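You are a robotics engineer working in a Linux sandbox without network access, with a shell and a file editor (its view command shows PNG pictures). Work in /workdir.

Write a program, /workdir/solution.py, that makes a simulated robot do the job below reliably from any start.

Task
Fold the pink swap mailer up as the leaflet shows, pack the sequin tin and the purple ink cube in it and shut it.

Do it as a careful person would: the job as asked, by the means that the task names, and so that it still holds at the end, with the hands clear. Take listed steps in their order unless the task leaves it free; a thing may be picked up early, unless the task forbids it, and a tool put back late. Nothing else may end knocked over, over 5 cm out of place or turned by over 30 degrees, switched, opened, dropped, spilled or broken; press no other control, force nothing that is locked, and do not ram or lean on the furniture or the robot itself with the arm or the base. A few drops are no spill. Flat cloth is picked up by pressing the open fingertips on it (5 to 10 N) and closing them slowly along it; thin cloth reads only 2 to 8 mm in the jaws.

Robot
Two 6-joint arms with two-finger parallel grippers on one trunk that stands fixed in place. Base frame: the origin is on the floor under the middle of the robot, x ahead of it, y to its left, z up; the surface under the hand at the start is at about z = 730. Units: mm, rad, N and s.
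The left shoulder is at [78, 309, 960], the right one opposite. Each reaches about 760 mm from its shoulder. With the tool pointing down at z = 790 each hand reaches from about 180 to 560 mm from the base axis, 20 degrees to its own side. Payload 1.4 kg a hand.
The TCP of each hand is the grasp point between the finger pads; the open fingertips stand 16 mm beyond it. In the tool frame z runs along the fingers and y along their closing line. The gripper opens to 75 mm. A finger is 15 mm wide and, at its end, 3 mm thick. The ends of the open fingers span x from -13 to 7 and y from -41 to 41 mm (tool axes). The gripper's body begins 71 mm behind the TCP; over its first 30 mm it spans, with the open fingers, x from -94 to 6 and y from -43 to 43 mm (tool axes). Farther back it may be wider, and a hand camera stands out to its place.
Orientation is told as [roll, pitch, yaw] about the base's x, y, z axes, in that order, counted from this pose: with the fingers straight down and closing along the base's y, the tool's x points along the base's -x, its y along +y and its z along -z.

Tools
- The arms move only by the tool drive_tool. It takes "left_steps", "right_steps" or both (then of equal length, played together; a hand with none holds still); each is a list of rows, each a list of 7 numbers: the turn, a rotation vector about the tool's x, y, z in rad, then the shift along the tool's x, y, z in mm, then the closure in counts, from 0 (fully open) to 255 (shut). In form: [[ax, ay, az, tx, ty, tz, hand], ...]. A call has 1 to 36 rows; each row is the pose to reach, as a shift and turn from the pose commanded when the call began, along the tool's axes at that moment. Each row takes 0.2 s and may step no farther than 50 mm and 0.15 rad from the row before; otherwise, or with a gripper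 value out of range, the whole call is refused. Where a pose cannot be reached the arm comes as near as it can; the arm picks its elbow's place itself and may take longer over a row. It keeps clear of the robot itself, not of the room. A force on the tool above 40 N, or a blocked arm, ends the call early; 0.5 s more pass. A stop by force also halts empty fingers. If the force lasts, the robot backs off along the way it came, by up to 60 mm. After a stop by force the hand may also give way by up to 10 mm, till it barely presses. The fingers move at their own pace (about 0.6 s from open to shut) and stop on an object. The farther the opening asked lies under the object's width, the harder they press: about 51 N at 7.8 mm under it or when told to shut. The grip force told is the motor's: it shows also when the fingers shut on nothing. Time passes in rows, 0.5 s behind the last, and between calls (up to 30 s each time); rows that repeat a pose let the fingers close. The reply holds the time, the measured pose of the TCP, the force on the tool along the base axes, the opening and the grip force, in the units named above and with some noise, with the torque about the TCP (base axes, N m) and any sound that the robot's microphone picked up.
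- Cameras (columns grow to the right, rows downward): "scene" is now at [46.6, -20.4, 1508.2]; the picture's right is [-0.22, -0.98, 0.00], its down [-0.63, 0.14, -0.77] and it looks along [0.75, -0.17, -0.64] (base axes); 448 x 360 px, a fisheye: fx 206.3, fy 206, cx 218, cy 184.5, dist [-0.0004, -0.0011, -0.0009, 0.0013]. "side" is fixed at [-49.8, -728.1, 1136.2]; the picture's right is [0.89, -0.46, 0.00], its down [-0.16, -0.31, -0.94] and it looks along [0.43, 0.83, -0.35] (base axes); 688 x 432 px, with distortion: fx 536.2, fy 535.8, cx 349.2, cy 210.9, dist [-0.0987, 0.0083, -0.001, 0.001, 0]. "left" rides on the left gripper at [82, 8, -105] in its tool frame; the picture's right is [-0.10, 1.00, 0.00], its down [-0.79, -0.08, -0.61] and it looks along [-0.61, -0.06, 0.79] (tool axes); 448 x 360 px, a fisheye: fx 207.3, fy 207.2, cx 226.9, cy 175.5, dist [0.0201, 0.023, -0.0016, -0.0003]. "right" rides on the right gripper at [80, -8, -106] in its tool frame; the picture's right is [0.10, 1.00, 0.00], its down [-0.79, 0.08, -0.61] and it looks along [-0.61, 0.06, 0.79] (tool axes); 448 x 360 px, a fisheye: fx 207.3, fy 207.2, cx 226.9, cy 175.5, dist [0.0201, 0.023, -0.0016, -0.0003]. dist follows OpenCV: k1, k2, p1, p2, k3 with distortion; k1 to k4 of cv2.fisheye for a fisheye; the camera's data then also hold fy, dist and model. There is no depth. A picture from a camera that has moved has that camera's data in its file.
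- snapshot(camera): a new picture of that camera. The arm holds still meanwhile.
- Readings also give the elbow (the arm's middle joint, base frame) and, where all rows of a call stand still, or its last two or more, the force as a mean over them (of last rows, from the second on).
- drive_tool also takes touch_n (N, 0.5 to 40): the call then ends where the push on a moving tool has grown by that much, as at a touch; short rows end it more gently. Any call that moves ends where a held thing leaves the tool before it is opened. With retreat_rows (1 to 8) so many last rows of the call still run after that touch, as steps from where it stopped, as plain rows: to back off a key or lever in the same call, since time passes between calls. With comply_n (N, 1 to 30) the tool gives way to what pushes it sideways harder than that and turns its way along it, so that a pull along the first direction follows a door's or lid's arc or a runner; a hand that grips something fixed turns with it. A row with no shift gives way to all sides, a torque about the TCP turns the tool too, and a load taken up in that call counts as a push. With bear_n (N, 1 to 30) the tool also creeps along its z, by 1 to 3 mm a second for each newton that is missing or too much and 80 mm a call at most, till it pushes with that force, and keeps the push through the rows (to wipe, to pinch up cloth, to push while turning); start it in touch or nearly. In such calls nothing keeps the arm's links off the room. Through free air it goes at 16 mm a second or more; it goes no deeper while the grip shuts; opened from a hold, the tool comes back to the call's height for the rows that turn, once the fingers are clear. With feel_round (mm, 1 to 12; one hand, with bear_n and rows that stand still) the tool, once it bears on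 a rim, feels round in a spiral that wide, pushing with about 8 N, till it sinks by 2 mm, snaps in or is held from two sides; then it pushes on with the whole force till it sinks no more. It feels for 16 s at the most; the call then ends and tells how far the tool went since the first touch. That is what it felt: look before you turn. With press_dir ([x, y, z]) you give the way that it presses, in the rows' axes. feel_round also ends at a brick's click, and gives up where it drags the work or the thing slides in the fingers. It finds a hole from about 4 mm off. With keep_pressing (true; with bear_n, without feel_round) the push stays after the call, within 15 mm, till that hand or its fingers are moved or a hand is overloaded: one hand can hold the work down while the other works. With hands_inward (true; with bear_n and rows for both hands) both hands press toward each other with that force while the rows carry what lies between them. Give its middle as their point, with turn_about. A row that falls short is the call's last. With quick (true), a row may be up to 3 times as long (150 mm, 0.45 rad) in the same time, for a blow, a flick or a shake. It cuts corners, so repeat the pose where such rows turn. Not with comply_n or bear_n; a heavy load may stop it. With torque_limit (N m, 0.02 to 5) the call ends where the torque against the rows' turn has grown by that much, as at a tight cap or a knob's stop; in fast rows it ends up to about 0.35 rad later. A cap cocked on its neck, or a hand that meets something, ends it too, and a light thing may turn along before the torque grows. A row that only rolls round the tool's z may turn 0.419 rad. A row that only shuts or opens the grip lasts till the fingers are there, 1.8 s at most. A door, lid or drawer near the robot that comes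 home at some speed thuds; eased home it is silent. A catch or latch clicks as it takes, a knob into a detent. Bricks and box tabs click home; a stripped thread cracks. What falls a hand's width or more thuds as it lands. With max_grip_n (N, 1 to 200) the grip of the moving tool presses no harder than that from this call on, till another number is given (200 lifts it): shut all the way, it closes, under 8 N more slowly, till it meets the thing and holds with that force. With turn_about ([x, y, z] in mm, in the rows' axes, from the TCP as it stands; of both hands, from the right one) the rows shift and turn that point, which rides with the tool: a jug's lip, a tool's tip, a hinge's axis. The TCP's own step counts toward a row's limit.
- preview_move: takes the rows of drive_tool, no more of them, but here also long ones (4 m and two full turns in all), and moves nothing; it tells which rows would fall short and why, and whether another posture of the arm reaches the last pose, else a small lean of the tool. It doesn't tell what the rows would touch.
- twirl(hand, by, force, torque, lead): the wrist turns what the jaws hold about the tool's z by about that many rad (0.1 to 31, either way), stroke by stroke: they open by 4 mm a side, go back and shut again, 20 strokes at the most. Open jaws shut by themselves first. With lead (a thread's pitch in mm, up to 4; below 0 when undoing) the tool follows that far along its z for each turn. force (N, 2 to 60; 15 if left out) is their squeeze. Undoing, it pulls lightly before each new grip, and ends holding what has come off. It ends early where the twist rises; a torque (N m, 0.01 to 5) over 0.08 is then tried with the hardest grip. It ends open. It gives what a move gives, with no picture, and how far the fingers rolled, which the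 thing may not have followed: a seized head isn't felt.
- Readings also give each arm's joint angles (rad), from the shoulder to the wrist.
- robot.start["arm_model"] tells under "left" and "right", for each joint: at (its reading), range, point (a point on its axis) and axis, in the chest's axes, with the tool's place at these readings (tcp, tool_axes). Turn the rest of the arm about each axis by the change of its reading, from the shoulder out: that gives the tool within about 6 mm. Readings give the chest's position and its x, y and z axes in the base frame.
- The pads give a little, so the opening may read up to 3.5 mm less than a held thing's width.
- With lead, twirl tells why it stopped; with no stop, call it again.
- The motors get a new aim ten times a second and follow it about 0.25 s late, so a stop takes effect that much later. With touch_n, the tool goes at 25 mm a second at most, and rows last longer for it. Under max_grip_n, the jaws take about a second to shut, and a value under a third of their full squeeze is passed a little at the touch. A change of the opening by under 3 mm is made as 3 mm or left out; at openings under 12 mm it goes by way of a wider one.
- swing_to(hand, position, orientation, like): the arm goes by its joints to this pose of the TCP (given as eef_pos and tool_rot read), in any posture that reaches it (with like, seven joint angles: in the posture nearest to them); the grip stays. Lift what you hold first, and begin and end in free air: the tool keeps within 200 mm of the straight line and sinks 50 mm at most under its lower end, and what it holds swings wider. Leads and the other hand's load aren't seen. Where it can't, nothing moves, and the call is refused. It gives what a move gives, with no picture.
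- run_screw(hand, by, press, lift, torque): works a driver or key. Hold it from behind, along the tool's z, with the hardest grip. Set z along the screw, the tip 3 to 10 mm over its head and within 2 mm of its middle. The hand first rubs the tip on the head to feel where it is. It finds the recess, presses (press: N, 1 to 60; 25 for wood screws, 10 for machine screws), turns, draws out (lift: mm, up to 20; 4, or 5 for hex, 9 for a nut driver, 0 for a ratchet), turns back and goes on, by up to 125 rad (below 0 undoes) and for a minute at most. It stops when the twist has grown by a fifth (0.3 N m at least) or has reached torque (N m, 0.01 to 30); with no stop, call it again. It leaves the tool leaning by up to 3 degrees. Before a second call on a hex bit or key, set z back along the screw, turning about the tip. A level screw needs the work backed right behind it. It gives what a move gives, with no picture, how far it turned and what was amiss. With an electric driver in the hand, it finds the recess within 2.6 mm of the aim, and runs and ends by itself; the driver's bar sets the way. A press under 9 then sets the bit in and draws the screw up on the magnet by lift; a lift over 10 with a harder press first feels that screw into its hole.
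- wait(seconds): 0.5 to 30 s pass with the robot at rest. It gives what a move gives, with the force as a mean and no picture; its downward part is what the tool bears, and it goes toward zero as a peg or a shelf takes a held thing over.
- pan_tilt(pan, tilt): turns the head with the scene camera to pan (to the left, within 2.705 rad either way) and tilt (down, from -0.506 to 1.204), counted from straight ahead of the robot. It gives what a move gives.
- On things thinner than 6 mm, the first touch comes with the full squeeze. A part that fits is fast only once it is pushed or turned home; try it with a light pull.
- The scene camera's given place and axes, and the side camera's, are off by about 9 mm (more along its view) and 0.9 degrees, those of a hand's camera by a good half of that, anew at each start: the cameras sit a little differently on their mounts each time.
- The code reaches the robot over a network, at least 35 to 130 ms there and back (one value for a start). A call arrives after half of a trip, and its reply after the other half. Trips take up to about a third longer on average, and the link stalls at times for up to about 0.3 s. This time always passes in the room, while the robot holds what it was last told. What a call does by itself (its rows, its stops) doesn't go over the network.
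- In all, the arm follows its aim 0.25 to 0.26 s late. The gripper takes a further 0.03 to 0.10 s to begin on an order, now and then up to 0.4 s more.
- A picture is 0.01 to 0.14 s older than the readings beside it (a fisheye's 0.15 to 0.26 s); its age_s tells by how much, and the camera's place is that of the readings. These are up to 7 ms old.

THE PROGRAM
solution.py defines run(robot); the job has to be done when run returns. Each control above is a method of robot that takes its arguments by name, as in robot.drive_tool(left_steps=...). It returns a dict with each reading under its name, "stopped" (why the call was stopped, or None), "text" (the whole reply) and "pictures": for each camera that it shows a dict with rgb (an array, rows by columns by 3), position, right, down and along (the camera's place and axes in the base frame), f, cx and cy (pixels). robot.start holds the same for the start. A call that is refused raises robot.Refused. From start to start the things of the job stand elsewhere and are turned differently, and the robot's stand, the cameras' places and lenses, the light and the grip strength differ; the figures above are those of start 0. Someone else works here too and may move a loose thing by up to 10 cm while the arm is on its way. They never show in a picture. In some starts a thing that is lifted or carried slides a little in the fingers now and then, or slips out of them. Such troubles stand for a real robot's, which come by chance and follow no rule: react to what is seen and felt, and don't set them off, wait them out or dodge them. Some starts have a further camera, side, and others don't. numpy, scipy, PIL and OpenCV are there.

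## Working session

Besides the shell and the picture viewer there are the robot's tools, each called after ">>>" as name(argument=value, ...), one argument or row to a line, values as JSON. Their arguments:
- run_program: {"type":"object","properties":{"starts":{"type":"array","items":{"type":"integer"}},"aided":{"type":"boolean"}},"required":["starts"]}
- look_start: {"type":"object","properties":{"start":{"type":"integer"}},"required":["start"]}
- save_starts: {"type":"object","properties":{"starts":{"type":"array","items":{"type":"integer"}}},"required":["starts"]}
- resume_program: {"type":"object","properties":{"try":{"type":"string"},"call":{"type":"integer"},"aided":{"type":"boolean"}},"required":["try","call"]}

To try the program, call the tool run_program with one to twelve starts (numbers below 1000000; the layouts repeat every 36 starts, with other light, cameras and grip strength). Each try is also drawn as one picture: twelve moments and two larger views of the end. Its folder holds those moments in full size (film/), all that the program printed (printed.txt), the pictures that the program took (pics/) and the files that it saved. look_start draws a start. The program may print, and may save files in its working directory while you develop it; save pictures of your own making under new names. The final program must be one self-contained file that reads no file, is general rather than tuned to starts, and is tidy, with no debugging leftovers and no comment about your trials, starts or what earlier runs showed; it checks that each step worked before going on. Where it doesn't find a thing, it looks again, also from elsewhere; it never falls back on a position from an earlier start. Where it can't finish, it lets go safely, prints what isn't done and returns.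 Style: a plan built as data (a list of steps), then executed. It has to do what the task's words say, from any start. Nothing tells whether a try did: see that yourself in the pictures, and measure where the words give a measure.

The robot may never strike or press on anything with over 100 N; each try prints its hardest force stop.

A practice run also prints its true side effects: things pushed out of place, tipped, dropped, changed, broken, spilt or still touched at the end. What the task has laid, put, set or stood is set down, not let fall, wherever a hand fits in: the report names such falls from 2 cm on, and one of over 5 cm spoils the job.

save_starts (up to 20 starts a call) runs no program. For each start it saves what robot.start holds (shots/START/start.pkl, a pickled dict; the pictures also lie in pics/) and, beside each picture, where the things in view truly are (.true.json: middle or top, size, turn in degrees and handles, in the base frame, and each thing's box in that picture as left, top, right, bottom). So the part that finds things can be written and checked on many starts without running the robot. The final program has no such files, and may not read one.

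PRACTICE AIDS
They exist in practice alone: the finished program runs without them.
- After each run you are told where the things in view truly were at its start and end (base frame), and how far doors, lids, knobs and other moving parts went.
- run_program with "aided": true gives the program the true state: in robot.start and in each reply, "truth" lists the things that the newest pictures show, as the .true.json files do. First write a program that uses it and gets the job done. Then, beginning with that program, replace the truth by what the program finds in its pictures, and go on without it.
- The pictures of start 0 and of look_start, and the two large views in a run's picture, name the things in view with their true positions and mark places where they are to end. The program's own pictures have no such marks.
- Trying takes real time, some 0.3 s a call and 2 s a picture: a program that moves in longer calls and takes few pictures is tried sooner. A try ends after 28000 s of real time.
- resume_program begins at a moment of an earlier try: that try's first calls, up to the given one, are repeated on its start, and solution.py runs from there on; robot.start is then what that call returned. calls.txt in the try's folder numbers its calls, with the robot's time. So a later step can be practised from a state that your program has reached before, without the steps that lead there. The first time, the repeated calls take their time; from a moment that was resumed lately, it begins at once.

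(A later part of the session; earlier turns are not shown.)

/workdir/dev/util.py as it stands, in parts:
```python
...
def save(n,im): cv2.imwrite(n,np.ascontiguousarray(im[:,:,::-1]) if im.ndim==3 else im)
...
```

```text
truly, at the start (base frame, mm): pink swap mailer middle [407.0, 107.0, 731.0], turned 179.0 degrees; sequin tin middle [422.0, -187.0, 739.0], turned -19.0 degrees; pink swap mailer inside top [407.0, 103.0, 732.0], turned 179.0 degrees; purple ink cube middle [591.0, 332.0, 739.0], turned -96.0 degrees; teal pennant middle [332.0, 535.0, 738.0], turned -90.0 degrees; pink pennant middle [332.0, 635.0, 738.0], turned -90.0 degrees; purple pennant middle [402.0, 510.0, 738.0], turned -90.0 degrees; yellow pennant middle [402.0, 585.0, 738.0], turned -90.0 degrees; beige release board middle [437.0, 582.0, 732.0], turned -90.0 degrees; letter r sticker middle [472.0, 535.0, 738.0], turned -90.0 degrees; letter c sticker middle [472.0, 635.0, 738.0], turned -90.0 degrees; pink swap mailer tuck flap middle [403.0, -113.0, 731.0], turned to -0.0 degrees (shut 90.0, open 0.0); letter t sticker middle [542.0, 510.0, 738.0], turned -90.0 degrees; letter u sticker middle [542.0, 585.0, 738.0], turned -90.0 degrees; pink swap mailer right front ear middle [308.0, 182.0, 731.0], turned to -0.0 degrees (shut 90.0, open 0.0); pink swap mailer right lid wing middle [315.0, -43.0, 731.0], turned to 0.0 degrees (shut 90.0, open 0.0)
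truly, at the end (base frame, mm): pink swap mailer middle [435.0, 6.0, 731.0], turned -94.0 degrees; sequin tin middle [426.0, -23.0, 741.0], turned -58.0 degrees; pink swap mailer inside top [439.0, 5.0, 732.0], turned -94.0 degrees; purple ink cube middle [430.0, 27.0, 741.0], turned -94.0 degrees; teal pennant middle [332.0, 535.0, 738.0], turned -90.0 degrees; purple pennant middle [402.0, 510.0, 738.0], turned -90.0 degrees; yellow pennant middle [402.0, 585.0, 738.0], turned -90.0 degrees; letter r sticker middle [472.0, 535.0, 738.0], turned -90.0 degrees; beige release board middle [437.0, 582.0, 732.0], turned -90.0 degrees; pink pennant middle [332.0, 635.0, 738.0], turned -90.0 degrees; letter t sticker middle [542.0, 510.0, 738.0], turned -90.0 degrees; letter c sticker middle [472.0, 635.0, 738.0], turned -90.0 degrees; letter u sticker middle [542.0, 585.0, 738.0], turned -90.0 degrees; pink swap mailer left wall top middle [440.0, 84.0, 779.0], turned to 88.3 degrees (shut 90.0, open 0.0); pink swap mailer left front ear middle [410.0, 86.0, 754.0], turned to 89.4 degrees (shut 90.0, open 0.0); pink swap mailer right wall top middle [430.0, -73.0, 779.0], turned to 87.7 degrees (shut 90.0, open 0.0)
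truly, parts that move: pink swap mailer tuck flap turns from 90 (shut) to 0 (open) degrees: -0 at the start, -9.8 to 123.3 on the way, 88.6 at the end; pink swap mailer right front ear turns from 90 (shut) to 0 (open) degrees: -0 at the start, -0.1 to 153.8 on the way, 89.4 at the end; pink swap mailer right lid wing turns from 90 (shut) to 0 (open) degrees: 0 at the start, 0 to 166.8 on the way, 97.5 at the end; pink swap mailer front wall turns from 90 (shut) to 0 (open) degrees: 0 at the start, 0 to 91.3 on the way, 89.1 at the end; pink swap mailer right outer wall turns from 90 (shut) to 0 (open) degrees: -0 at the start, -0 to 90.2 on the way, 89.4 at the end; pink swap mailer right wall top turns from 90 (shut) to 0 (open) degrees: -0 at the start, -0 to 102.5 on the way, 87.7 at the end; pink swap mailer back wall turns from 90 (shut) to 0 (open) degrees: -0 at the start, -0.1 to 155.1 on the way, 91.4 at the end; pink swap mailer left back ear turns from 90 (shut) to 0 (open) degrees: 0 at the start, -50.7 to 147.6 on the way, 89.4 at the end
The mailer is folded, packed and shut.

start 4315: the program ran to its end; ended at 967 s after 514 calls; force stops 0; side effects: none; picture: runs/108_start4315/film.png
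truly, at the start (base frame, mm): pink swap mailer middle [434.0, -27.0, 731.0], turned -83.0 degrees; sequin tin middle [434.0, -237.0, 739.0], turned 179.0 degrees; pink swap mailer inside top [438.0, -27.0, 732.0], turned -83.0 degrees; purple ink cube middle [526.0, 233.0, 739.0], turned -145.0 degrees; teal pennant middle [382.0, 535.0, 738.0], turned -90.0 degrees; purple pennant middle [452.0, 510.0, 738.0], turned -90.0 degrees; pink pennant middle [382.0, 635.0, 738.0], turned -90.0 degrees; yellow pennant middle [452.0, 585.0, 738.0], turned -90.0 degrees; pink swap mailer right front ear middle [373.0, -136.0, 731.0], turned to -0.0 degrees (shut 90.0, open 0.0); pink swap mailer front wall middle [360.0, -37.0, 731.0], turned to 0.0 degrees (shut 90.0, open 0.0); beige release board middle [487.0, 582.0, 732.0], turned -90.0 degrees; letter r sticker middle [522.0, 535.0, 738.0], turned -90.0 degrees; pink swap mailer right outer wall middle [447.0, -132.0, 731.0], turned to -0.0 degrees (shut 90.0, open 0.0); pink swap mailer right wall top middle [450.0, -158.0, 731.0], turned to -0.0 degrees (shut 90.0, open 0.0); pink swap mailer right inner wall middle [453.0, -183.0, 731.0], turned to -0.0 degrees (shut 90.0, open 0.0); letter c sticker middle [522.0, 635.0, 738.0], turned -90.0 degrees
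truly, at the end (base frame, mm): pink swap mailer middle [426.0, 10.0, 731.0], turned -93.0 degrees; sequin tin middle [417.0, -16.0, 741.0], turned 154.0 degrees; pink swap mailer inside top [430.0, 9.0, 732.0], turned -93.0 degrees; purple ink cube middle [421.0, 34.0, 741.0], turned -92.0 degrees; teal pennant middle [382.0, 535.0, 738.0], turned -90.0 degrees; purple pennant middle [452.0, 510.0, 738.0], turned -90.0 degrees; yellow pennant middle [452.0, 585.0, 738.0], turned -90.0 degrees; pink pennant middle [382.0, 635.0, 738.0], turned -90.0 degrees; letter r sticker middle [522.0, 535.0, 738.0], turned -90.0 degrees; beige release board middle [487.0, 582.0, 732.0], turned -90.0 degrees; letter t sticker middle [592.0, 510.0, 738.0], turned -90.0 degrees; letter c sticker middle [522.0, 635.0, 738.0], turned -90.0 degrees; pink swap mailer left wall top middle [430.0, 88.0, 779.0], turned to 88.7 degrees (shut 90.0, open 0.0); pink swap mailer left front ear middle [401.0, 90.0, 754.0], turned to 89.4 degrees (shut 90.0, open 0.0); pink swap mailer left outer wall middle [430.0, 90.0, 755.0], turned to 89.4 degrees (shut 90.0, open 0.0); pink swap mailer right wall top middle [422.0, -69.0, 779.0], turned to 89.1 degrees (shut 90.0, open 0.0)
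truly, parts that move: pink swap mailer right front ear turns from 90 (shut) to 0 (open) degrees: -0 at the start, -0 to 155.5 on the way, 89.4 at the end; pink swap mailer front wall turns from 90 (shut) to 0 (open) degrees: 0 at the start, 0 to 91.1 on the way, 89 at the end; pink swap mailer right outer wall turns from 90 (shut) to 0 (open) degrees: -0 at the start, -0 to 90.5 on the way, 89.4 at the end; pink swap mailer right wall top turns from 90 (shut) to 0 (open) degrees: -0 at the start, -0 to 103 on the way, 89.1 at the end; pink swap mailer right inner wall turns from 90 (shut) to 0 (open) degrees: -0 at the start, -0 to 104.1 on the way, 90 at the end; pink swap mailer left front ear turns from 90 (shut) to 0 (open) degrees: -0 at the start, -0 to 154.5 on the way, 89.4 at the end; pink swap mailer right back ear turns from 90 (shut) to 0 (open) degrees: 0 at the start, -58.4 to 146.4 on the way, 89.4 at the end; pink swap mailer left inner wall turns from 90 (shut) to 0 (open) degrees: -0 at the start, -1.1 to 107.5 on the way, 90.4 at the end
The mailer is folded, packed and shut.

start 4352: the program ran to its end; ended at 1017 s after 525 calls; force stops 0; side effects: none; picture: runs/108_start4352/film.png
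truly, at the start (base frame, mm): pink swap mailer middle [444.0, -66.0, 731.0], turned -74.0 degrees; sequin tin middle [469.0, -313.0, 739.0], turned 29.0 degrees; pink swap mailer inside top [448.0, -65.0, 732.0], turned -74.0 degrees; purple ink cube middle [486.0, 201.0, 739.0], turned 80.0 degrees; teal pennant middle [432.0, 485.0, 738.0], turned -90.0 degrees; pink pennant middle [432.0, 585.0, 738.0], turned -90.0 degrees; purple pennant middle [502.0, 460.0, 738.0], turned -90.0 degrees; yellow pennant middle [502.0, 535.0, 738.0], turned -90.0 degrees; beige release board middle [537.0, 532.0, 732.0], turned -90.0 degrees; letter r sticker middle [572.0, 485.0, 738.0], turned -90.0 degrees; letter c sticker middle [572.0, 585.0, 738.0], turned -90.0 degrees; pink swap mailer right front ear middle [401.0, -183.0, 731.0], turned to -0.0 degrees (shut 90.0, open 0.0); pink swap mailer right inner wall middle [487.0, -217.0, 731.0], turned to -0.0 degrees (shut 90.0, open 0.0)
truly, at the end (base frame, mm): pink swap mailer middle [430.0, 10.0, 731.0], turned -93.0 degrees; pink swap mailer inside top [434.0, 10.0, 732.0], turned -93.0 degrees; purple ink cube middle [439.0, 33.0, 741.0], turned 88.0 degrees; teal pennant middle [432.0, 485.0, 738.0], turned -90.0 degrees; purple pennant middle [502.0, 460.0, 738.0], turned -90.0 degrees; pink pennant middle [432.0, 585.0, 738.0], turned -90.0 degrees; yellow pennant middle [502.0, 535.0, 738.0], turned -90.0 degrees; beige release board middle [537.0, 532.0, 732.0], turned -90.0 degrees; letter r sticker middle [572.0, 485.0, 738.0], turned -90.0 degrees; pink swap mailer left wall top middle [434.0, 89.0, 779.0], turned to 89.2 degrees (shut 90.0, open 0.0); letter c sticker middle [572.0, 585.0, 738.0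], turned -90.0 degrees; pink swap mailer left front ear middle [405.0, 91.0, 754.0], turned to 89.4 degrees (shut 90.0, open 0.0); pink swap mailer left outer wall middle [435.0, 91.0, 755.0], turned to 89.4 degrees (shut 90.0, open 0.0); pink swap mailer right wall top middle [425.0, -68.0, 779.0], turned to 88.9 degrees (shut 90.0, open 0.0); pink swap mailer left inner wall middle [434.0, 86.0, 756.0], turned to 89.9 degrees (shut 90.0, open 0.0); pink swap mailer left lid wing middle [433.0, 81.0, 759.0], turned to 94.5 degrees (shut 90.0, open 0.0)
truly, parts that move: pink swap mailer right front ear turns from 90 (shut) to 0 (open) degrees: -0 at the start, -0.5 to 156.5 on the way, 89.4 at the end; pink swap mailer right inner wall turns from 90 (shut) to 0 (open) degrees: -0 at the start, -0 to 106.8 on the way, 90.2 at the end; pink swap mailer right wall top turns from 90 (shut) to 0 (open) degrees: -0 at the start, -0 to 103.3 on the way, 88.9 at the end; pink swap mailer right outer wall turns from 90 (shut) to 0 (open) degrees: -0 at the start, -0 to 90.5 on the way, 89.4 at the end; pink swap mailer front wall turns from 90 (shut) to 0 (open) degrees: 0 at the start, 0 to 91.6 on the way, 89.1 at the end; pink swap mailer right back ear turns from 90 (shut) to 0 (open) degrees: 0 at the start, -57.6 to 147.8 on the way, 89.4 at the end; pink swap mailer left front ear turns from 90 (shut) to 0 (open) degrees: -0 at the start, -0 to 153.4 on the way, 89.4 at the end; pink swap mailer left outer wall turns from 90 (shut) to 0 (open) degrees: -0 at the start, -0.1 to 90.4 on the way, 89.4 at the end
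raise the back wall: it did not come out as it should
The mailer is folded, packed and shut.

start 4389: the program ran to its end; ended at 923 s after 495 calls; force stops 0; side effects: none; picture: runs/108_start4389/film.png
truly, at the start (base frame, mm): pink swap mailer middle [441.0, 79.0, 731.0], turned -64.0 degrees; sequin tin middle [379.0, -125.0, 739.0], turned 172.0 degrees; pink swap mailer inside top [445.0, 81.0, 732.0], turned -64.0 degrees; purple ink cube middle [391.0, 367.0, 739.0], turned 115.0 degrees; pink swap mailer right front ear middle [420.0, -44.0, 731.0], turned to -0.0 degrees (shut 90.0, open 0.0); pink swap mailer front wall middle [374.0, 46.0, 731.0], turned to 0.0 degrees (shut 90.0, open 0.0); pink swap mailer left inner wall middle [372.0, 220.0, 731.0], turned to -0.0 degrees (shut 90.0, open 0.0); pink swap mailer right outer wall middle [488.0, -16.0, 731.0], turned to -0.0 degrees (shut 90.0, open 0.0); pink swap mailer left wall top middle [384.0, 197.0, 731.0], turned to -0.0 degrees (shut 90.0, open 0.0); pink swap mailer right wall top middle [499.0, -39.0, 731.0], turned to -0.0 degrees (shut 90.0, open 0.0); pink swap mailer right inner wall middle [510.0, -62.0, 731.0], turned to -0.0 degrees (shut 90.0, open 0.0); pink swap mailer left front ear middle [331.0, 137.0, 731.0], turned to -0.0 degrees (shut 90.0, open 0.0); pink swap mailer left outer wall middle [395.0, 173.0, 731.0], turned to -0.0 degrees (shut 90.0, open 0.0); pink swap mailer left back ear middle [463.0, 201.0, 731.0], turned to 0.0 degrees (shut 90.0, open 0.0); pink swap mailer right back ear middle [551.0, 21.0, 731.0], turned to 0.0 degrees (shut 90.0, open 0.0); pink swap mailer back wall middle [509.0, 112.0, 731.0], turned to -0.0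 degrees (shut 90.0, open 0.0)
truly, at the end (base frame, mm): pink swap mailer middle [416.0, 7.0, 731.0], turned -93.0 degrees; sequin tin middle [408.0, -18.0, 741.0], turned -167.0 degrees; pink swap mailer inside top [420.0, 7.0, 732.0], turned -93.0 degrees; purple ink cube middle [412.0, 31.0, 741.0], turned 86.0 degrees; teal pennant middle [382.0, 635.0, 738.0], turned -90.0 degrees; purple pennant middle [452.0, 610.0, 738.0], turned -90.0 degrees; pink swap mailer left wall top middle [420.0, 86.0, 779.0], turned to 88.4 degrees (shut 90.0, open 0.0); pink swap mailer left front ear middle [391.0, 88.0, 754.0], turned to 89.4 degrees (shut 90.0, open 0.0); pink swap mailer left outer wall middle [420.0, 88.0, 755.0], turned to 89.4 degrees (shut 90.0, open 0.0); yellow pennant middle [452.0, 685.0, 738.0], turned -90.0 degrees; letter r sticker middle [522.0, 635.0, 738.0], turned -90.0 degrees; pink swap mailer left inner wall middle [420.0, 83.0, 756.0], turned to 90.8 degrees (shut 90.0, open 0.0); pink swap mailer right wall top middle [411.0, -71.0, 779.0], turned to 87.9 degrees (shut 90.0, open 0.0); pink swap mailer left lid wing middle [419.0, 78.0, 760.0], turned to 97.4 degrees (shut 90.0, open 0.0); pink swap mailer right front ear middle [382.0, -69.0, 754.0], turned to 89.4 degrees (shut 90.0, open 0.0); pink swap mailer right outer wall middle [411.0, -74.0, 755.0], turned to 89.4 degrees (shut 90.0, open 0.0)
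truly, parts that move: pink swap mailer right front ear turns from 90 (shut) to 0 (open) degrees: -0 at the start, -0 to 154.4 on the way, 89.4 at the end; pink swap mailer front wall turns from 90 (shut) to 0 (open) degrees: 0 at the start, 0 to 90.8 on the way, 89.1 at the end; pink swap mailer left inner wall turns from 90 (shut) to 0 (open) degrees: -0 at the start, -0.6 to 108.2 on the way, 90.8 at the end; pink swap mailer right outer wall turns from 90 (shut) to 0 (open) degrees: -0 at the start, -0 to 90.5 on the way, 89.4 at the end; pink swap mailer left wall top turns from 90 (shut) to 0 (open) degrees: -0 at the start, -0.7 to 100.6 on the way, 88.4 at the end; pink swap mailer right wall top turns from 90 (shut) to 0 (open) degrees: -0 at the start, -0 to 103.2 on the way, 87.9 at the end; pink swap mailer right inner wall turns from 90 (shut) to 0 (open) degrees: -0 at the start, -0 to 108.9 on the way, 91.2 at the end; pink swap mailer left front ear turns from 90 (shut) to 0 (open) degrees: -0 at the start, -0 to 156.9 on the way, 89.4 at the end
The mailer is folded, packed and shut.

start 4426: the program ran to its end; ended at 934 s after 501 calls; force stops 0; side effects: none; picture: runs/108_start4426/film.png
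truly, at the start (base frame, mm): pink swap mailer middle [487.0, -36.0, 731.0], turned -65.0 degrees; sequin tin middle [611.0, -303.0, 739.0], turned 61.0 degrees; pink swap mailer inside top [491.0, -34.0, 732.0], turned -65.0 degrees; purple ink cube middle [337.0, 223.0, 739.0], turned 175.0 degrees; pink swap mailer left inner wall middle [422.0, 107.0, 731.0], turned to -0.0 degrees (shut 90.0, open 0.0); pink swap mailer left wall top middle [432.0, 84.0, 731.0], turned to -0.0 degrees (shut 90.0, open 0.0); pink swap mailer left outer wall middle [443.0, 60.0, 731.0], turned to -0.0 degrees (shut 90.0, open 0.0); pink swap mailer left front ear middle [379.0, 25.0, 731.0], turned to -0.0 degrees (shut 90.0, open 0.0); pink swap mailer left back ear middle [512.0, 86.0, 731.0], turned to 0.0 degrees (shut 90.0, open 0.0); pink swap mailer front wall middle [419.0, -67.0, 731.0], turned to 0.0 degrees (shut 90.0, open 0.0); pink swap mailer left lid wing middle [587.0, 109.0, 731.0], turned to 0.0 degrees (shut 90.0, open 0.0); pink swap mailer back wall middle [555.0, -4.0, 731.0], turned to -0.0 degrees (shut 90.0, open 0.0); pink swap mailer lid middle [622.0, 27.0, 731.0], turned to -0.0 degrees (shut 90.0, open 0.0); pink swap mailer right front ear middle [463.0, -158.0, 731.0], turned to -0.0 degrees (shut 90.0, open 0.0); purple pennant middle [100.0, 327.0, 738.0], turned -45.0 degrees; pink swap mailer right outer wall middle [531.0, -131.0, 731.0], turned to -0.0 degrees (shut 90.0, open 0.0)
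truly, at the end (base frame, mm): pink swap mailer middle [425.0, 3.0, 731.0], turned -95.0 degrees; sequin tin middle [412.0, -22.0, 741.0], turned 59.0 degrees; pink swap mailer inside top [429.0, 2.0, 732.0], turned -95.0 degrees; purple ink cube middle [421.0, 27.0, 741.0], turned -95.0 degrees; letter t sticker middle [200.0, 426.0, 738.0], turned -45.0 degrees; letter r sticker middle [132.0, 394.0, 738.0], turned -45.0 degrees; letter u sticker middle [146.0, 479.0, 738.0], turned -45.0 degrees; purple pennant middle [100.0, 327.0, 738.0], turned -45.0 degrees; beige release board middle [74.0, 402.0, 732.0], turned -45.0 degrees; pink swap mailer left wall top middle [432.0, 81.0, 779.0], turned to 88.4 degrees (shut 90.0, open 0.0); pink swap mailer left front ear middle [403.0, 83.0, 754.0], turned to 89.4 degrees (shut 90.0, open 0.0); pink swap mailer left outer wall middle [433.0, 83.0, 755.0], turned to 89.4 degrees (shut 90.0, open 0.0); pink swap mailer left inner wall middle [432.0, 78.0, 756.0], turned to 90.7 degrees (shut 90.0, open 0.0); pink swap mailer left lid wing middle [431.0, 74.0, 759.0], turned to 94.2 degrees (shut 90.0, open 0.0); pink swap mailer right wall top middle [418.0, -76.0, 779.0], turned to 88.7 degrees (shut 90.0, open 0.0); pink swap mailer right front ear middle [389.0, -73.0, 754.0], turned to 89.4 degrees (shut 90.0, open 0.0)
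truly, parts that move: pink swap mailer left inner wall turns from 90 (shut) to 0 (open) degrees: -0 at the start, -0.4 to 109.1 on the way, 90.7 at the end; pink swap mailer left wall top turns from 90 (shut) to 0 (open) degrees: -0 at the start, -0.5 to 101.1 on the way, 88.4 at the end; pink swap mailer left outer wall turns from 90 (shut) to 0 (open) degrees: -0 at the start, -0 to 90.4 on the way, 89.4 at the end; pink swap mailer left front ear turns from 90 (shut) to 0 (open) degrees: -0 at the start, -0 to 154.9 on the way, 89.4 at the end; pink swap mailer left back ear turns from 90 (shut) to 0 (open) degrees: 0 at the start, -60.3 to 147.1 on the way, 89.4 at the end; pink swap mailer front wall turns from 90 (shut) to 0 (open) degrees: 0 at the start, 0 to 91.2 on the way, 89.1 at the end; pink swap mailer left lid wing turns from 90 (shut) to 0 (open) degrees: 0 at the start, 0 to 161.4 on the way, 94.2 at the end; pink swap mailer back wall turns from 90 (shut) to 0 (open) degrees: -0 at the start, -0.1 to 157.5 on the way, 91.4 at the end
The mailer is folded, packed and shut.

start 4463: the program ran to its end; ended at 911 s after 495 calls; force stops 0; side effects: none; picture: runs/108_start4463/film.png
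truly, at the start (base frame, mm): pink swap mailer middle [433.0, 102.0, 731.0], turned -23.0 degrees; sequin tin middle [421.0, -61.0, 739.0], turned 158.0 degrees; pink swap mailer inside top [434.0, 106.0, 732.0], turned -23.0 degrees; purple ink cube middle [417.0, 389.0, 739.0], turned -35.0 degrees; teal pennant middle [382.0, 635.0, 738.0], turned -90.0 degrees; pink pennant middle [382.0, 735.0, 738.0], turned -90.0 degrees; purple pennant middle [452.0, 610.0, 738.0], turned -90.0 degrees; yellow pennant middle [452.0, 685.0, 738.0], turned -90.0 degrees; beige release board middle [487.0, 682.0, 732.0], turned -90.0 degrees; letter r sticker middle [522.0, 635.0, 738.0], turned -90.0 degrees; letter c sticker middle [522.0, 735.0, 738.0], turned -90.0 degrees; letter t sticker middle [592.0, 610.0, 738.0], turned -90.0 degrees; letter u sticker middle [592.0, 685.0, 738.0], turned -90.0 degrees; pink swap mailer left lid wing middle [408.0, 276.0, 731.0], turned to 0.0 degrees (shut 90.0, open 0.0)
truly, at the end (base frame, mm): pink swap mailer middle [411.0, 12.0, 731.0], turned -92.0 degrees; sequin tin middle [401.0, -14.0, 741.0], turned 122.0 degrees; pink swap mailer inside top [415.0, 12.0, 732.0], turned -92.0 degrees; purple ink cube middle [407.0, 36.0, 741.0], turned -92.0 degrees; teal pennant middle [382.0, 635.0, 738.0], turned -90.0 degrees; purple pennant middle [452.0, 610.0, 738.0], turned -90.0 degrees; pink swap mailer left wall top middle [415.0, 91.0, 779.0], turned to 89.4 degrees (shut 90.0, open 0.0); pink swap mailer left front ear middle [385.0, 92.0, 754.0], turned to 89.4 degrees (shut 90.0, open 0.0); yellow pennant middle [452.0, 685.0, 738.0], turned -90.0 degrees; pink swap mailer left outer wall middle [415.0, 93.0, 755.0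], turned to 89.4 degrees (shut 90.0, open 0.0); letter r sticker middle [522.0, 635.0, 738.0], turned -90.0 degrees; pink swap mailer left inner wall middle [415.0, 88.0, 756.0], turned to 89.7 degrees (shut 90.0, open 0.0); pink swap mailer right wall top middle [408.0, -67.0, 779.0], turned to 88.2 degrees (shut 90.0, open 0.0); pink swap mailer left lid wing middle [413.0, 83.0, 759.0], turned to 96.2 degrees (shut 90.0, open 0.0); pink swap mailer right front ear middle [379.0, -65.0, 754.0], turned to 89.4 degrees (shut 90.0, open 0.0); pink swap mailer right outer wall middle [408.0, -69.0, 755.0], turned to 89.4 degrees (shut 90.0, open 0.0)
truly, parts that move: pink swap mailer left lid wing turns from 90 (shut) to 0 (open) degrees: 0 at the start, 0 to 164.3 on the way, 96.2 at the end; pink swap mailer left back ear turns from 90 (shut) to 0 (open) degrees: 0 at the start, -64 to 147 on the way, 89.4 at the end; pink swap mailer tuck flap turns from 90 (shut) to 0 (open) degrees: -0 at the start, -8.7 to 125.2 on the way, 88.6 at the end; pink swap mailer left inner wall turns from 90 (shut) to 0 (open) degrees: -0 at the start, -0.1 to 103.5 on the way, 89.7 at the end; pink swap mailer lid turns from 90 (shut) to 0 (open) degrees: -0 at the start, -32.7 to 90.9 on the way, 90.9 at the end; pink swap mailer left wall top turns from 90 (shut) to 0 (open) degrees: -0 at the start, -0.2 to 102.9 on the way, 89.4 at the end; pink swap mailer left outer wall turns from 90 (shut) to 0 (open) degrees: -0 at the start, -0 to 90.5 on the way, 89.4 at the end; pink swap mailer back wall turns from 90 (shut) to 0 (open) degrees: -0 at the start, -0 to 158.5 on the way, 91.5 at the end
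The mailer is folded, packed and shut.
```

```bash
cd /workdir; python3 - <<'E'
from PIL import Image, ImageDraw
import glob,os
D=sorted(glob.glob('runs/108_start*'))
W=Image.new('RGB',(220*6,220*4))
for k,d in enumerate(D):
    L=sorted(glob.glob(d+'/pics/*_left.png')); S=sorted(glob.glob(d+'/pics/*_scene.png'))
    a=Image.open(S[-4]).convert('RGB').crop((175,120,275,220)).resize((220,220),Image.BICUBIC)
    b=Image.open(L[-1]).convert('RGB').crop((0,110,150,260)).resize((220,220),Image.BICUBIC)
    ImageDraw.Draw(a).text((3,3),d[-4:]+' '+os.path.basename(S[-4]),fill='yellow'); ImageDraw.Draw(b).text((3,3),d[-4:]+' end',fill='yellow')
    W.paste(a,(440*(k%3),220*(k//3))); W.paste(b,(440*(k%3)+220,220*(k//3)))
W.save('/tmp/m.png')
print([os.path.basename(p) for p in sorted(glob.glob('runs/108_start4093/pics/*.png'))[-50:]])
E
```

```text
['449_scene.png', '453_left.png', '454_right.png', '455_scene.png', '458_left.png', '464_left.png', '465_right.png', '477_left.png', '478_right.png', '479_scene.png', '487_left.png', '488_right.png', '489_scene.png', '492_right.png', '498_right.png', '499_scene.png', '506_left.png', '507_right.png', '508_scene.png', '511_left.png', '517_left.png', '518_scene.png', '525_left.png', '526_right.png', '527_scene.png', '530_left.png', '533_left.png', '539_left.png', '540_scene.png', '547_left.png', '548_right.png', '549_scene.png', '550_left.png', '551_right.png', '552_scene.png', '555_left.png', '561_left.png', '562_right.png', '574_left.png', '575_right.png', '576_scene.png', '582_left.png', '583_right.png', '591_left.png', '592_right.png', '595_left.png', '596_right.png', '612_left.png', '613_right.png', '614_scene.png']
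```

View /tmp/m.png

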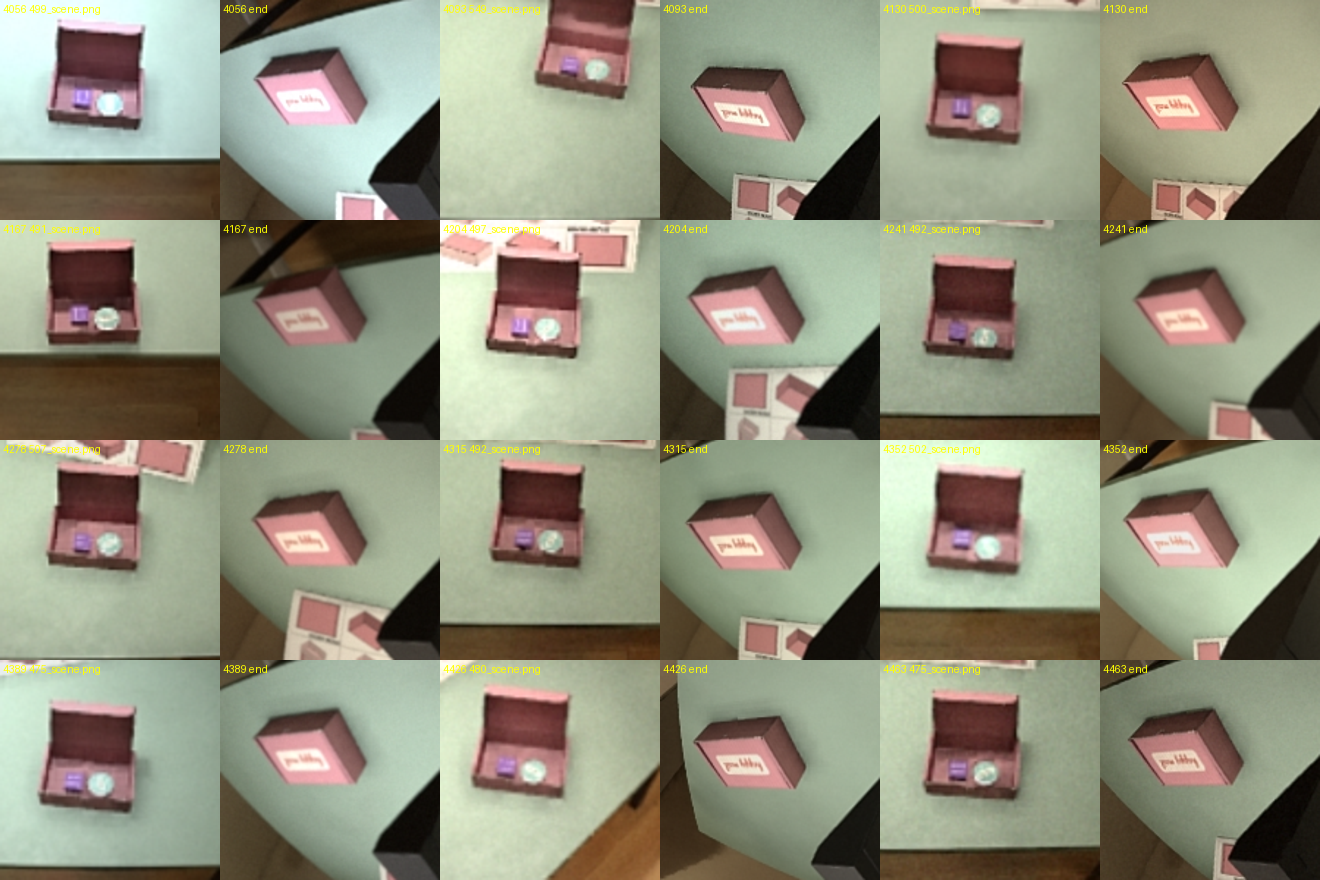

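```bash
cd /workdir && python3 - <<'E'
from PIL import Image, ImageDraw
names="511_left 517_left 518_scene 527_scene 533_left 539_left".split()
W=Image.new('RGB',(448*3,360*2))
for k,n in enumerate(names):
    im=Image.open(f'runs/108_start4093/pics/{n}.png').convert('RGB')
    if 'scene' in n: im=im.crop((90,70,314,250)).resize((448,360),Image.BICUBIC)
    ImageDraw.Draw(im).text((5,5),n,fill='yellow'); W.paste(im,(448*(k%3),360*(k//3)))
W.save('/tmp/m.png')
E
cmp solution.py dev/sol_108.py && echo same
```

```text
same
```

View /tmp/m.png

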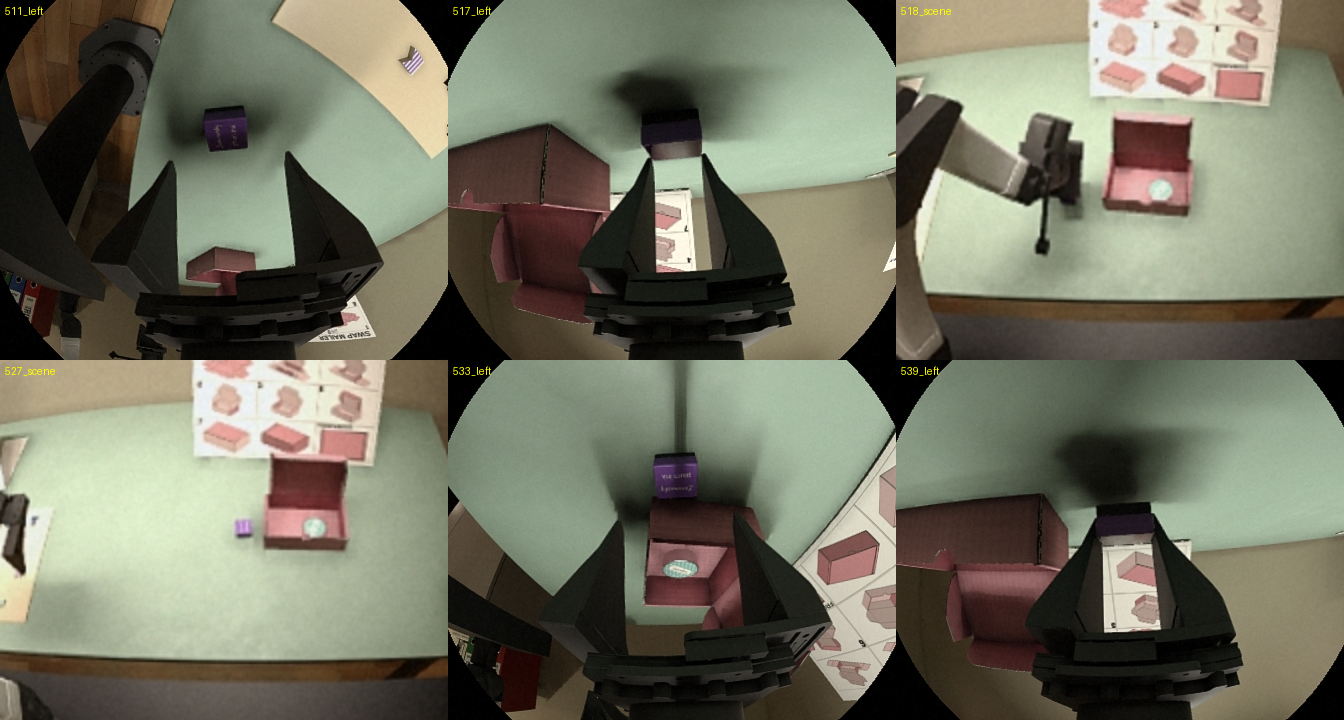

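```bash
cd /workdir; python3 -c "print([(n,n%36) for n in (5063,5076,5114,5152,5190,5228,5266,5305,5343,5381,5419,5457)])"
```

```text
[(5063, 23), (5076, 0), (5114, 2), (5152, 4), (5190, 6), (5228, 8), (5266, 10), (5305, 13), (5343, 15), (5381, 17), (5419, 19), (5457, 21)]
```

>>> run_program(
  starts=[5063,5076,5114,5152,5190,5228,5266,5305,5343,5381,5419,5457],
)

```text
start 5063: the program ran to its end; ended at 948 s after 503 calls; force stops 0; side effects: none; picture: runs/109_start5063/film.png
truly, at the start (base frame, mm): pink swap mailer middle [477.0, -35.0, 731.0], turned -21.0 degrees; sequin tin middle [533.0, -250.0, 739.0], turned 145.0 degrees; pink swap mailer inside top [479.0, -32.0, 732.0], turned -21.0 degrees; purple ink cube middle [419.0, 236.0, 739.0], turned 174.0 degrees; pink swap mailer left inner wall middle [331.0, 21.0, 731.0], turned to -0.0 degrees (shut 90.0, open 0.0); pink swap mailer left wall top middle [355.0, 12.0, 731.0], turned to -0.0 degrees (shut 90.0, open 0.0); pink swap mailer left outer wall middle [379.0, 2.0, 731.0], turned to -0.0 degrees (shut 90.0, open 0.0); pink swap mailer left back ear middle [410.0, 69.0, 731.0], turned to 0.0 degrees (shut 90.0, open 0.0); pink swap mailer left front ear middle [357.0, -68.0, 731.0], turned to -0.0 degrees (shut 90.0, open 0.0); pink swap mailer left lid wing middle [448.0, 138.0, 731.0], turned to 0.0 degrees (shut 90.0, open 0.0); pink swap mailer back wall middle [504.0, 35.0, 731.0], turned to -0.0 degrees (shut 90.0, open 0.0); pink swap mailer front wall middle [450.0, -105.0, 731.0], turned to 0.0 degrees (shut 90.0, open 0.0); pink swap mailer lid middle [531.0, 103.0, 731.0], turned to -0.0 degrees (shut 90.0, open 0.0); pink swap mailer tuck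 flap middle [557.0, 169.0, 731.0], turned to -0.0 degrees (shut 90.0, open 0.0); pink swap mailer right back ear middle [597.0, -3.0, 731.0], turned to 0.0 degrees (shut 90.0, open 0.0); pink swap mailer right outer wall middle [575.0, -73.0, 731.0], turned to -0.0 degrees (shut 90.0, open 0.0)
truly, at the end (base frame, mm): pink swap mailer middle [424.0, -3.0, 731.0], turned -94.0 degrees; sequin tin middle [411.0, -28.0, 741.0], turned 129.0 degrees; pink swap mailer inside top [428.0, -3.0, 732.0], turned -94.0 degrees; purple ink cube middle [422.0, 24.0, 741.0], turned 175.0 degrees; teal pennant middle [382.0, 585.0, 738.0], turned -90.0 degrees; purple pennant middle [452.0, 560.0, 738.0], turned -90.0 degrees; yellow pennant middle [452.0, 635.0, 738.0], turned -90.0 degrees; letter r sticker middle [522.0, 585.0, 738.0], turned -90.0 degrees; pink pennant middle [382.0, 685.0, 738.0], turned -90.0 degrees; beige release board middle [487.0, 632.0, 732.0], turned -90.0 degrees; pink swap mailer left wall top middle [430.0, 76.0, 779.0], turned to 88.2 degrees (shut 90.0, open 0.0); pink swap mailer left front ear middle [400.0, 78.0, 754.0], turned to 89.4 degrees (shut 90.0, open 0.0); pink swap mailer right wall top middle [417.0, -81.0, 779.0], turned to 88.5 degrees (shut 90.0, open 0.0); letter t sticker middle [592.0, 560.0, 738.0], turned -90.0 degrees; pink swap mailer left outer wall middle [430.0, 78.0, 755.0], turned to 89.4 degrees (shut 90.0, open 0.0); pink swap mailer right front ear middle [388.0, -79.0, 754.0], turned to 89.4 degrees (shut 90.0, open 0.0)
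truly, parts that move: pink swap mailer left inner wall turns from 90 (shut) to 0 (open) degrees: -0 at the start, -0 to 107.9 on the way, 90.9 at the end; pink swap mailer left wall top turns from 90 (shut) to 0 (open) degrees: -0 at the start, -0 to 102.5 on the way, 88.2 at the end; pink swap mailer left outer wall turns from 90 (shut) to 0 (open) degrees: -0 at the start, -0 to 90.5 on the way, 89.4 at the end; pink swap mailer left back ear turns from 90 (shut) to 0 (open) degrees: 0 at the start, -27.7 to 146.3 on the way, 89.4 at the end; pink swap mailer left front ear turns from 90 (shut) to 0 (open) degrees: -0 at the start, -0 to 155.9 on the way, 89.4 at the end; pink swap mailer left lid wing turns from 90 (shut) to 0 (open) degrees: 0 at the start, 0 to 164.7 on the way, 96.3 at the end; pink swap mailer back wall turns from 90 (shut) to 0 (open) degrees: -0 at the start, -0.1 to 149.8 on the way, 91.4 at the end; pink swap mailer front wall turns from 90 (shut) to 0 (open) degrees: 0 at the start, 0 to 90.9 on the way, 89.1 at the end
The mailer is folded, packed and shut.

start 5076: the program ran to its end; ended at 986 s after 509 calls; force stops 0; side effects: none; picture: runs/109_start5076/film.png
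truly, at the start (base frame, mm): pink swap mailer middle [412.0, -37.0, 731.0], turned 48.0 degrees; sequin tin middle [276.0, -311.0, 739.0], turned 41.0 degrees; pink swap mailer inside top [409.0, -35.0, 732.0], turned 48.0 degrees; purple ink cube middle [468.0, 210.0, 739.0], turned -111.0 degrees; purple pennant middle [352.0, 460.0, 738.0], turned -90.0 degrees; yellow pennant middle [352.0, 535.0, 738.0], turned -90.0 degrees; teal pennant middle [282.0, 485.0, 738.0], turned -90.0 degrees; beige release board middle [387.0, 532.0, 732.0], turned -90.0 degrees; letter r sticker middle [422.0, 485.0, 738.0], turned -90.0 degrees; pink swap mailer left inner wall middle [307.0, -153.0, 731.0], turned to -0.0 degrees (shut 90.0, open 0.0); pink swap mailer left wall top middle [324.0, -134.0, 731.0], turned to -0.0 degrees (shut 90.0, open 0.0); pink swap mailer left front ear middle [399.0, -161.0, 731.0], turned to -0.0 degrees (shut 90.0, open 0.0); pink swap mailer left outer wall middle [342.0, -115.0, 731.0], turned to -0.0 degrees (shut 90.0, open 0.0); pink pennant middle [282.0, 585.0, 738.0], turned -90.0 degrees; letter c sticker middle [422.0, 585.0, 738.0], turned -90.0 degrees; letter u sticker middle [492.0, 535.0, 738.0], turned -90.0 degrees
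truly, at the end (base frame, mm): pink swap mailer middle [430.0, 6.0, 731.0], turned -94.0 degrees; sequin tin middle [423.0, -20.0, 741.0], turned 107.0 degrees; pink swap mailer inside top [434.0, 6.0, 732.0], turned -94.0 degrees; purple ink cube middle [428.0, 30.0, 741.0], turned -95.0 degrees; purple pennant middle [352.0, 460.0, 738.0], turned -90.0 degrees; teal pennant middle [282.0, 485.0, 738.0], turned -90.0 degrees; yellow pennant middle [352.0, 535.0, 738.0], turned -90.0 degrees; letter r sticker middle [422.0, 485.0, 738.0], turned -90.0 degrees; beige release board middle [387.0, 532.0, 732.0], turned -90.0 degrees; pink pennant middle [282.0, 585.0, 738.0], turned -90.0 degrees; letter t sticker middle [492.0, 460.0, 738.0], turned -90.0 degrees; letter c sticker middle [422.0, 585.0, 738.0], turned -90.0 degrees; letter u sticker middle [492.0, 535.0, 738.0], turned -90.0 degrees; pink swap mailer left wall top middle [436.0, 85.0, 779.0], turned to 88.6 degrees (shut 90.0, open 0.0); pink swap mailer left front ear middle [406.0, 87.0, 754.0], turned to 89.4 degrees (shut 90.0, open 0.0); pink swap mailer right wall top middle [424.0, -72.0, 779.0], turned to 89.2 degrees (shut 90.0, open 0.0)
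truly, parts that move: pink swap mailer left inner wall turns from 90 (shut) to 0 (open) degrees: -0 at the start, -0 to 107.8 on the way, 90.6 at the end; pink swap mailer left wall top turns from 90 (shut) to 0 (open) degrees: -0 at the start, -0 to 102.9 on the way, 88.6 at the end; pink swap mailer left front ear turns from 90 (shut) to 0 (open) degrees: -0 at the start, -0 to 154.6 on the way, 89.4 at the end; pink swap mailer left outer wall turns from 90 (shut) to 0 (open) degrees: -0 at the start, -0 to 90.5 on the way, 89.4 at the end; pink swap mailer left back ear turns from 90 (shut) to 0 (open) degrees: 0 at the start, -60.1 to 147.1 on the way, 89.4 at the end; pink swap mailer front wall turns from 90 (shut) to 0 (open) degrees: 0 at the start, 0 to 90.7 on the way, 89.1 at the end; pink swap mailer right outer wall turns from 90 (shut) to 0 (open) degrees: -0 at the start, -0 to 90.5 on the way, 89.4 at the end; pink swap mailer back wall turns from 90 (shut) to 0 (open) degrees: -0 at the start, -0.1 to 157.4 on the way, 91.4 at the end
The mailer is folded, packed and shut.

start 5114: the program ran to its end; ended at 917 s after 491 calls; force stops 0; side effects: none; picture: runs/109_start5114/film.png
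truly, at the start (base frame, mm): pink swap mailer middle [389.0, 26.0, 731.0], turned -57.0 degrees; sequin tin middle [431.0, -280.0, 739.0], turned 89.0 degrees; pink swap mailer inside top [393.0, 29.0, 732.0], turned -57.0 degrees; purple ink cube middle [520.0, 297.0, 739.0], turned 111.0 degrees; pink pennant middle [332.0, 585.0, 738.0], turned -90.0 degrees; teal pennant middle [332.0, 485.0, 738.0], turned -90.0 degrees; yellow pennant middle [402.0, 535.0, 738.0], turned -90.0 degrees; purple pennant middle [402.0, 460.0, 738.0], turned -90.0 degrees; beige release board middle [437.0, 532.0, 732.0], turned -90.0 degrees; letter c sticker middle [472.0, 585.0, 738.0], turned -90.0 degrees; letter r sticker middle [472.0, 485.0, 738.0], turned -90.0 degrees; letter u sticker middle [542.0, 535.0, 738.0], turned -90.0 degrees; letter t sticker middle [542.0, 460.0, 738.0], turned -90.0 degrees; layout page middle [432.0, 800.0, 731.0], turned -90.0 degrees; pink swap mailer left inner wall middle [305.0, 159.0, 731.0], turned to -0.0 degrees (shut 90.0, open 0.0); pink swap mailer left lid wing middle [468.0, 183.0, 731.0], turned to 0.0 degrees (shut 90.0, open 0.0)
truly, at the end (base frame, mm): pink swap mailer middle [415.0, 19.0, 731.0], turned -92.0 degrees; sequin tin middle [408.0, -7.0, 741.0], turned 79.0 degrees; pink swap mailer inside top [419.0, 19.0, 732.0], turned -92.0 degrees; purple ink cube middle [414.0, 43.0, 741.0], turned 90.0 degrees; teal pennant middle [332.0, 485.0, 738.0], turned -90.0 degrees; purple pennant middle [402.0, 460.0, 738.0], turned -90.0 degrees; yellow pennant middle [402.0, 535.0, 738.0], turned -90.0 degrees; pink pennant middle [332.0, 585.0, 738.0], turned -90.0 degrees; beige release board middle [437.0,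 532.0, 732.0], turned -90.0 degrees; letter r sticker middle [472.0, 485.0, 738.0], turned -90.0 degrees; letter c sticker middle [472.0, 585.0, 738.0], turned -90.0 degrees; letter t sticker middle [542.0, 460.0, 738.0], turned -90.0 degrees; letter u sticker middle [542.0, 535.0, 738.0], turned -90.0 degrees; pink swap mailer left wall top middle [417.0, 98.0, 779.0], turned to 88.8 degrees (shut 90.0, open 0.0); pink swap mailer left front ear middle [388.0, 98.0, 754.0], turned to 89.4 degrees (shut 90.0, open 0.0); pink swap mailer left outer wall middle [417.0, 100.0, 755.0], turned to 89.4 degrees (shut 90.0, open 0.0)
truly, parts that move: pink swap mailer left inner wall turns from 90 (shut) to 0 (open) degrees: -0 at the start, -0.4 to 108.1 on the way, 90.4 at the end; pink swap mailer left lid wing turns from 90 (shut) to 0 (open) degrees: 0 at the start, 0 to 161.3 on the way, 94.3 at the end; pink swap mailer left wall top turns from 90 (shut) to 0 (open) degrees: -0 at the start, -0.6 to 101.7 on the way, 88.8 at the end; pink swap mailer left back ear turns from 90 (shut) to 0 (open) degrees: 0 at the start, -66.5 to 145.9 on the way, 89.4 at the end; pink swap mailer back wall turns from 90 (shut) to 0 (open) degrees: -0 at the start, -0.1 to 159.3 on the way, 91.5 at the end; pink swap mailer right back ear turns from 90 (shut) to 0 (open) degrees: 0 at the start, -57.9 to 146.7 on the way, 89.4 at the end; pink swap mailer right outer wall turns from 90 (shut) to 0 (open) degrees: -0 at the start, -0 to 90.5 on the way, 89.4 at the end; pink swap mailer lid turns from 90 (shut) to 0 (open) degrees: -0 at the start, -35.6 to 90.9 on the way, 90.9 at the end
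The mailer is folded, packed and shut.

start 5152: the program ran to its end; ended at 1040 s after 552 calls; force stops 0; side effects: none; picture: runs/109_start5152/film.png
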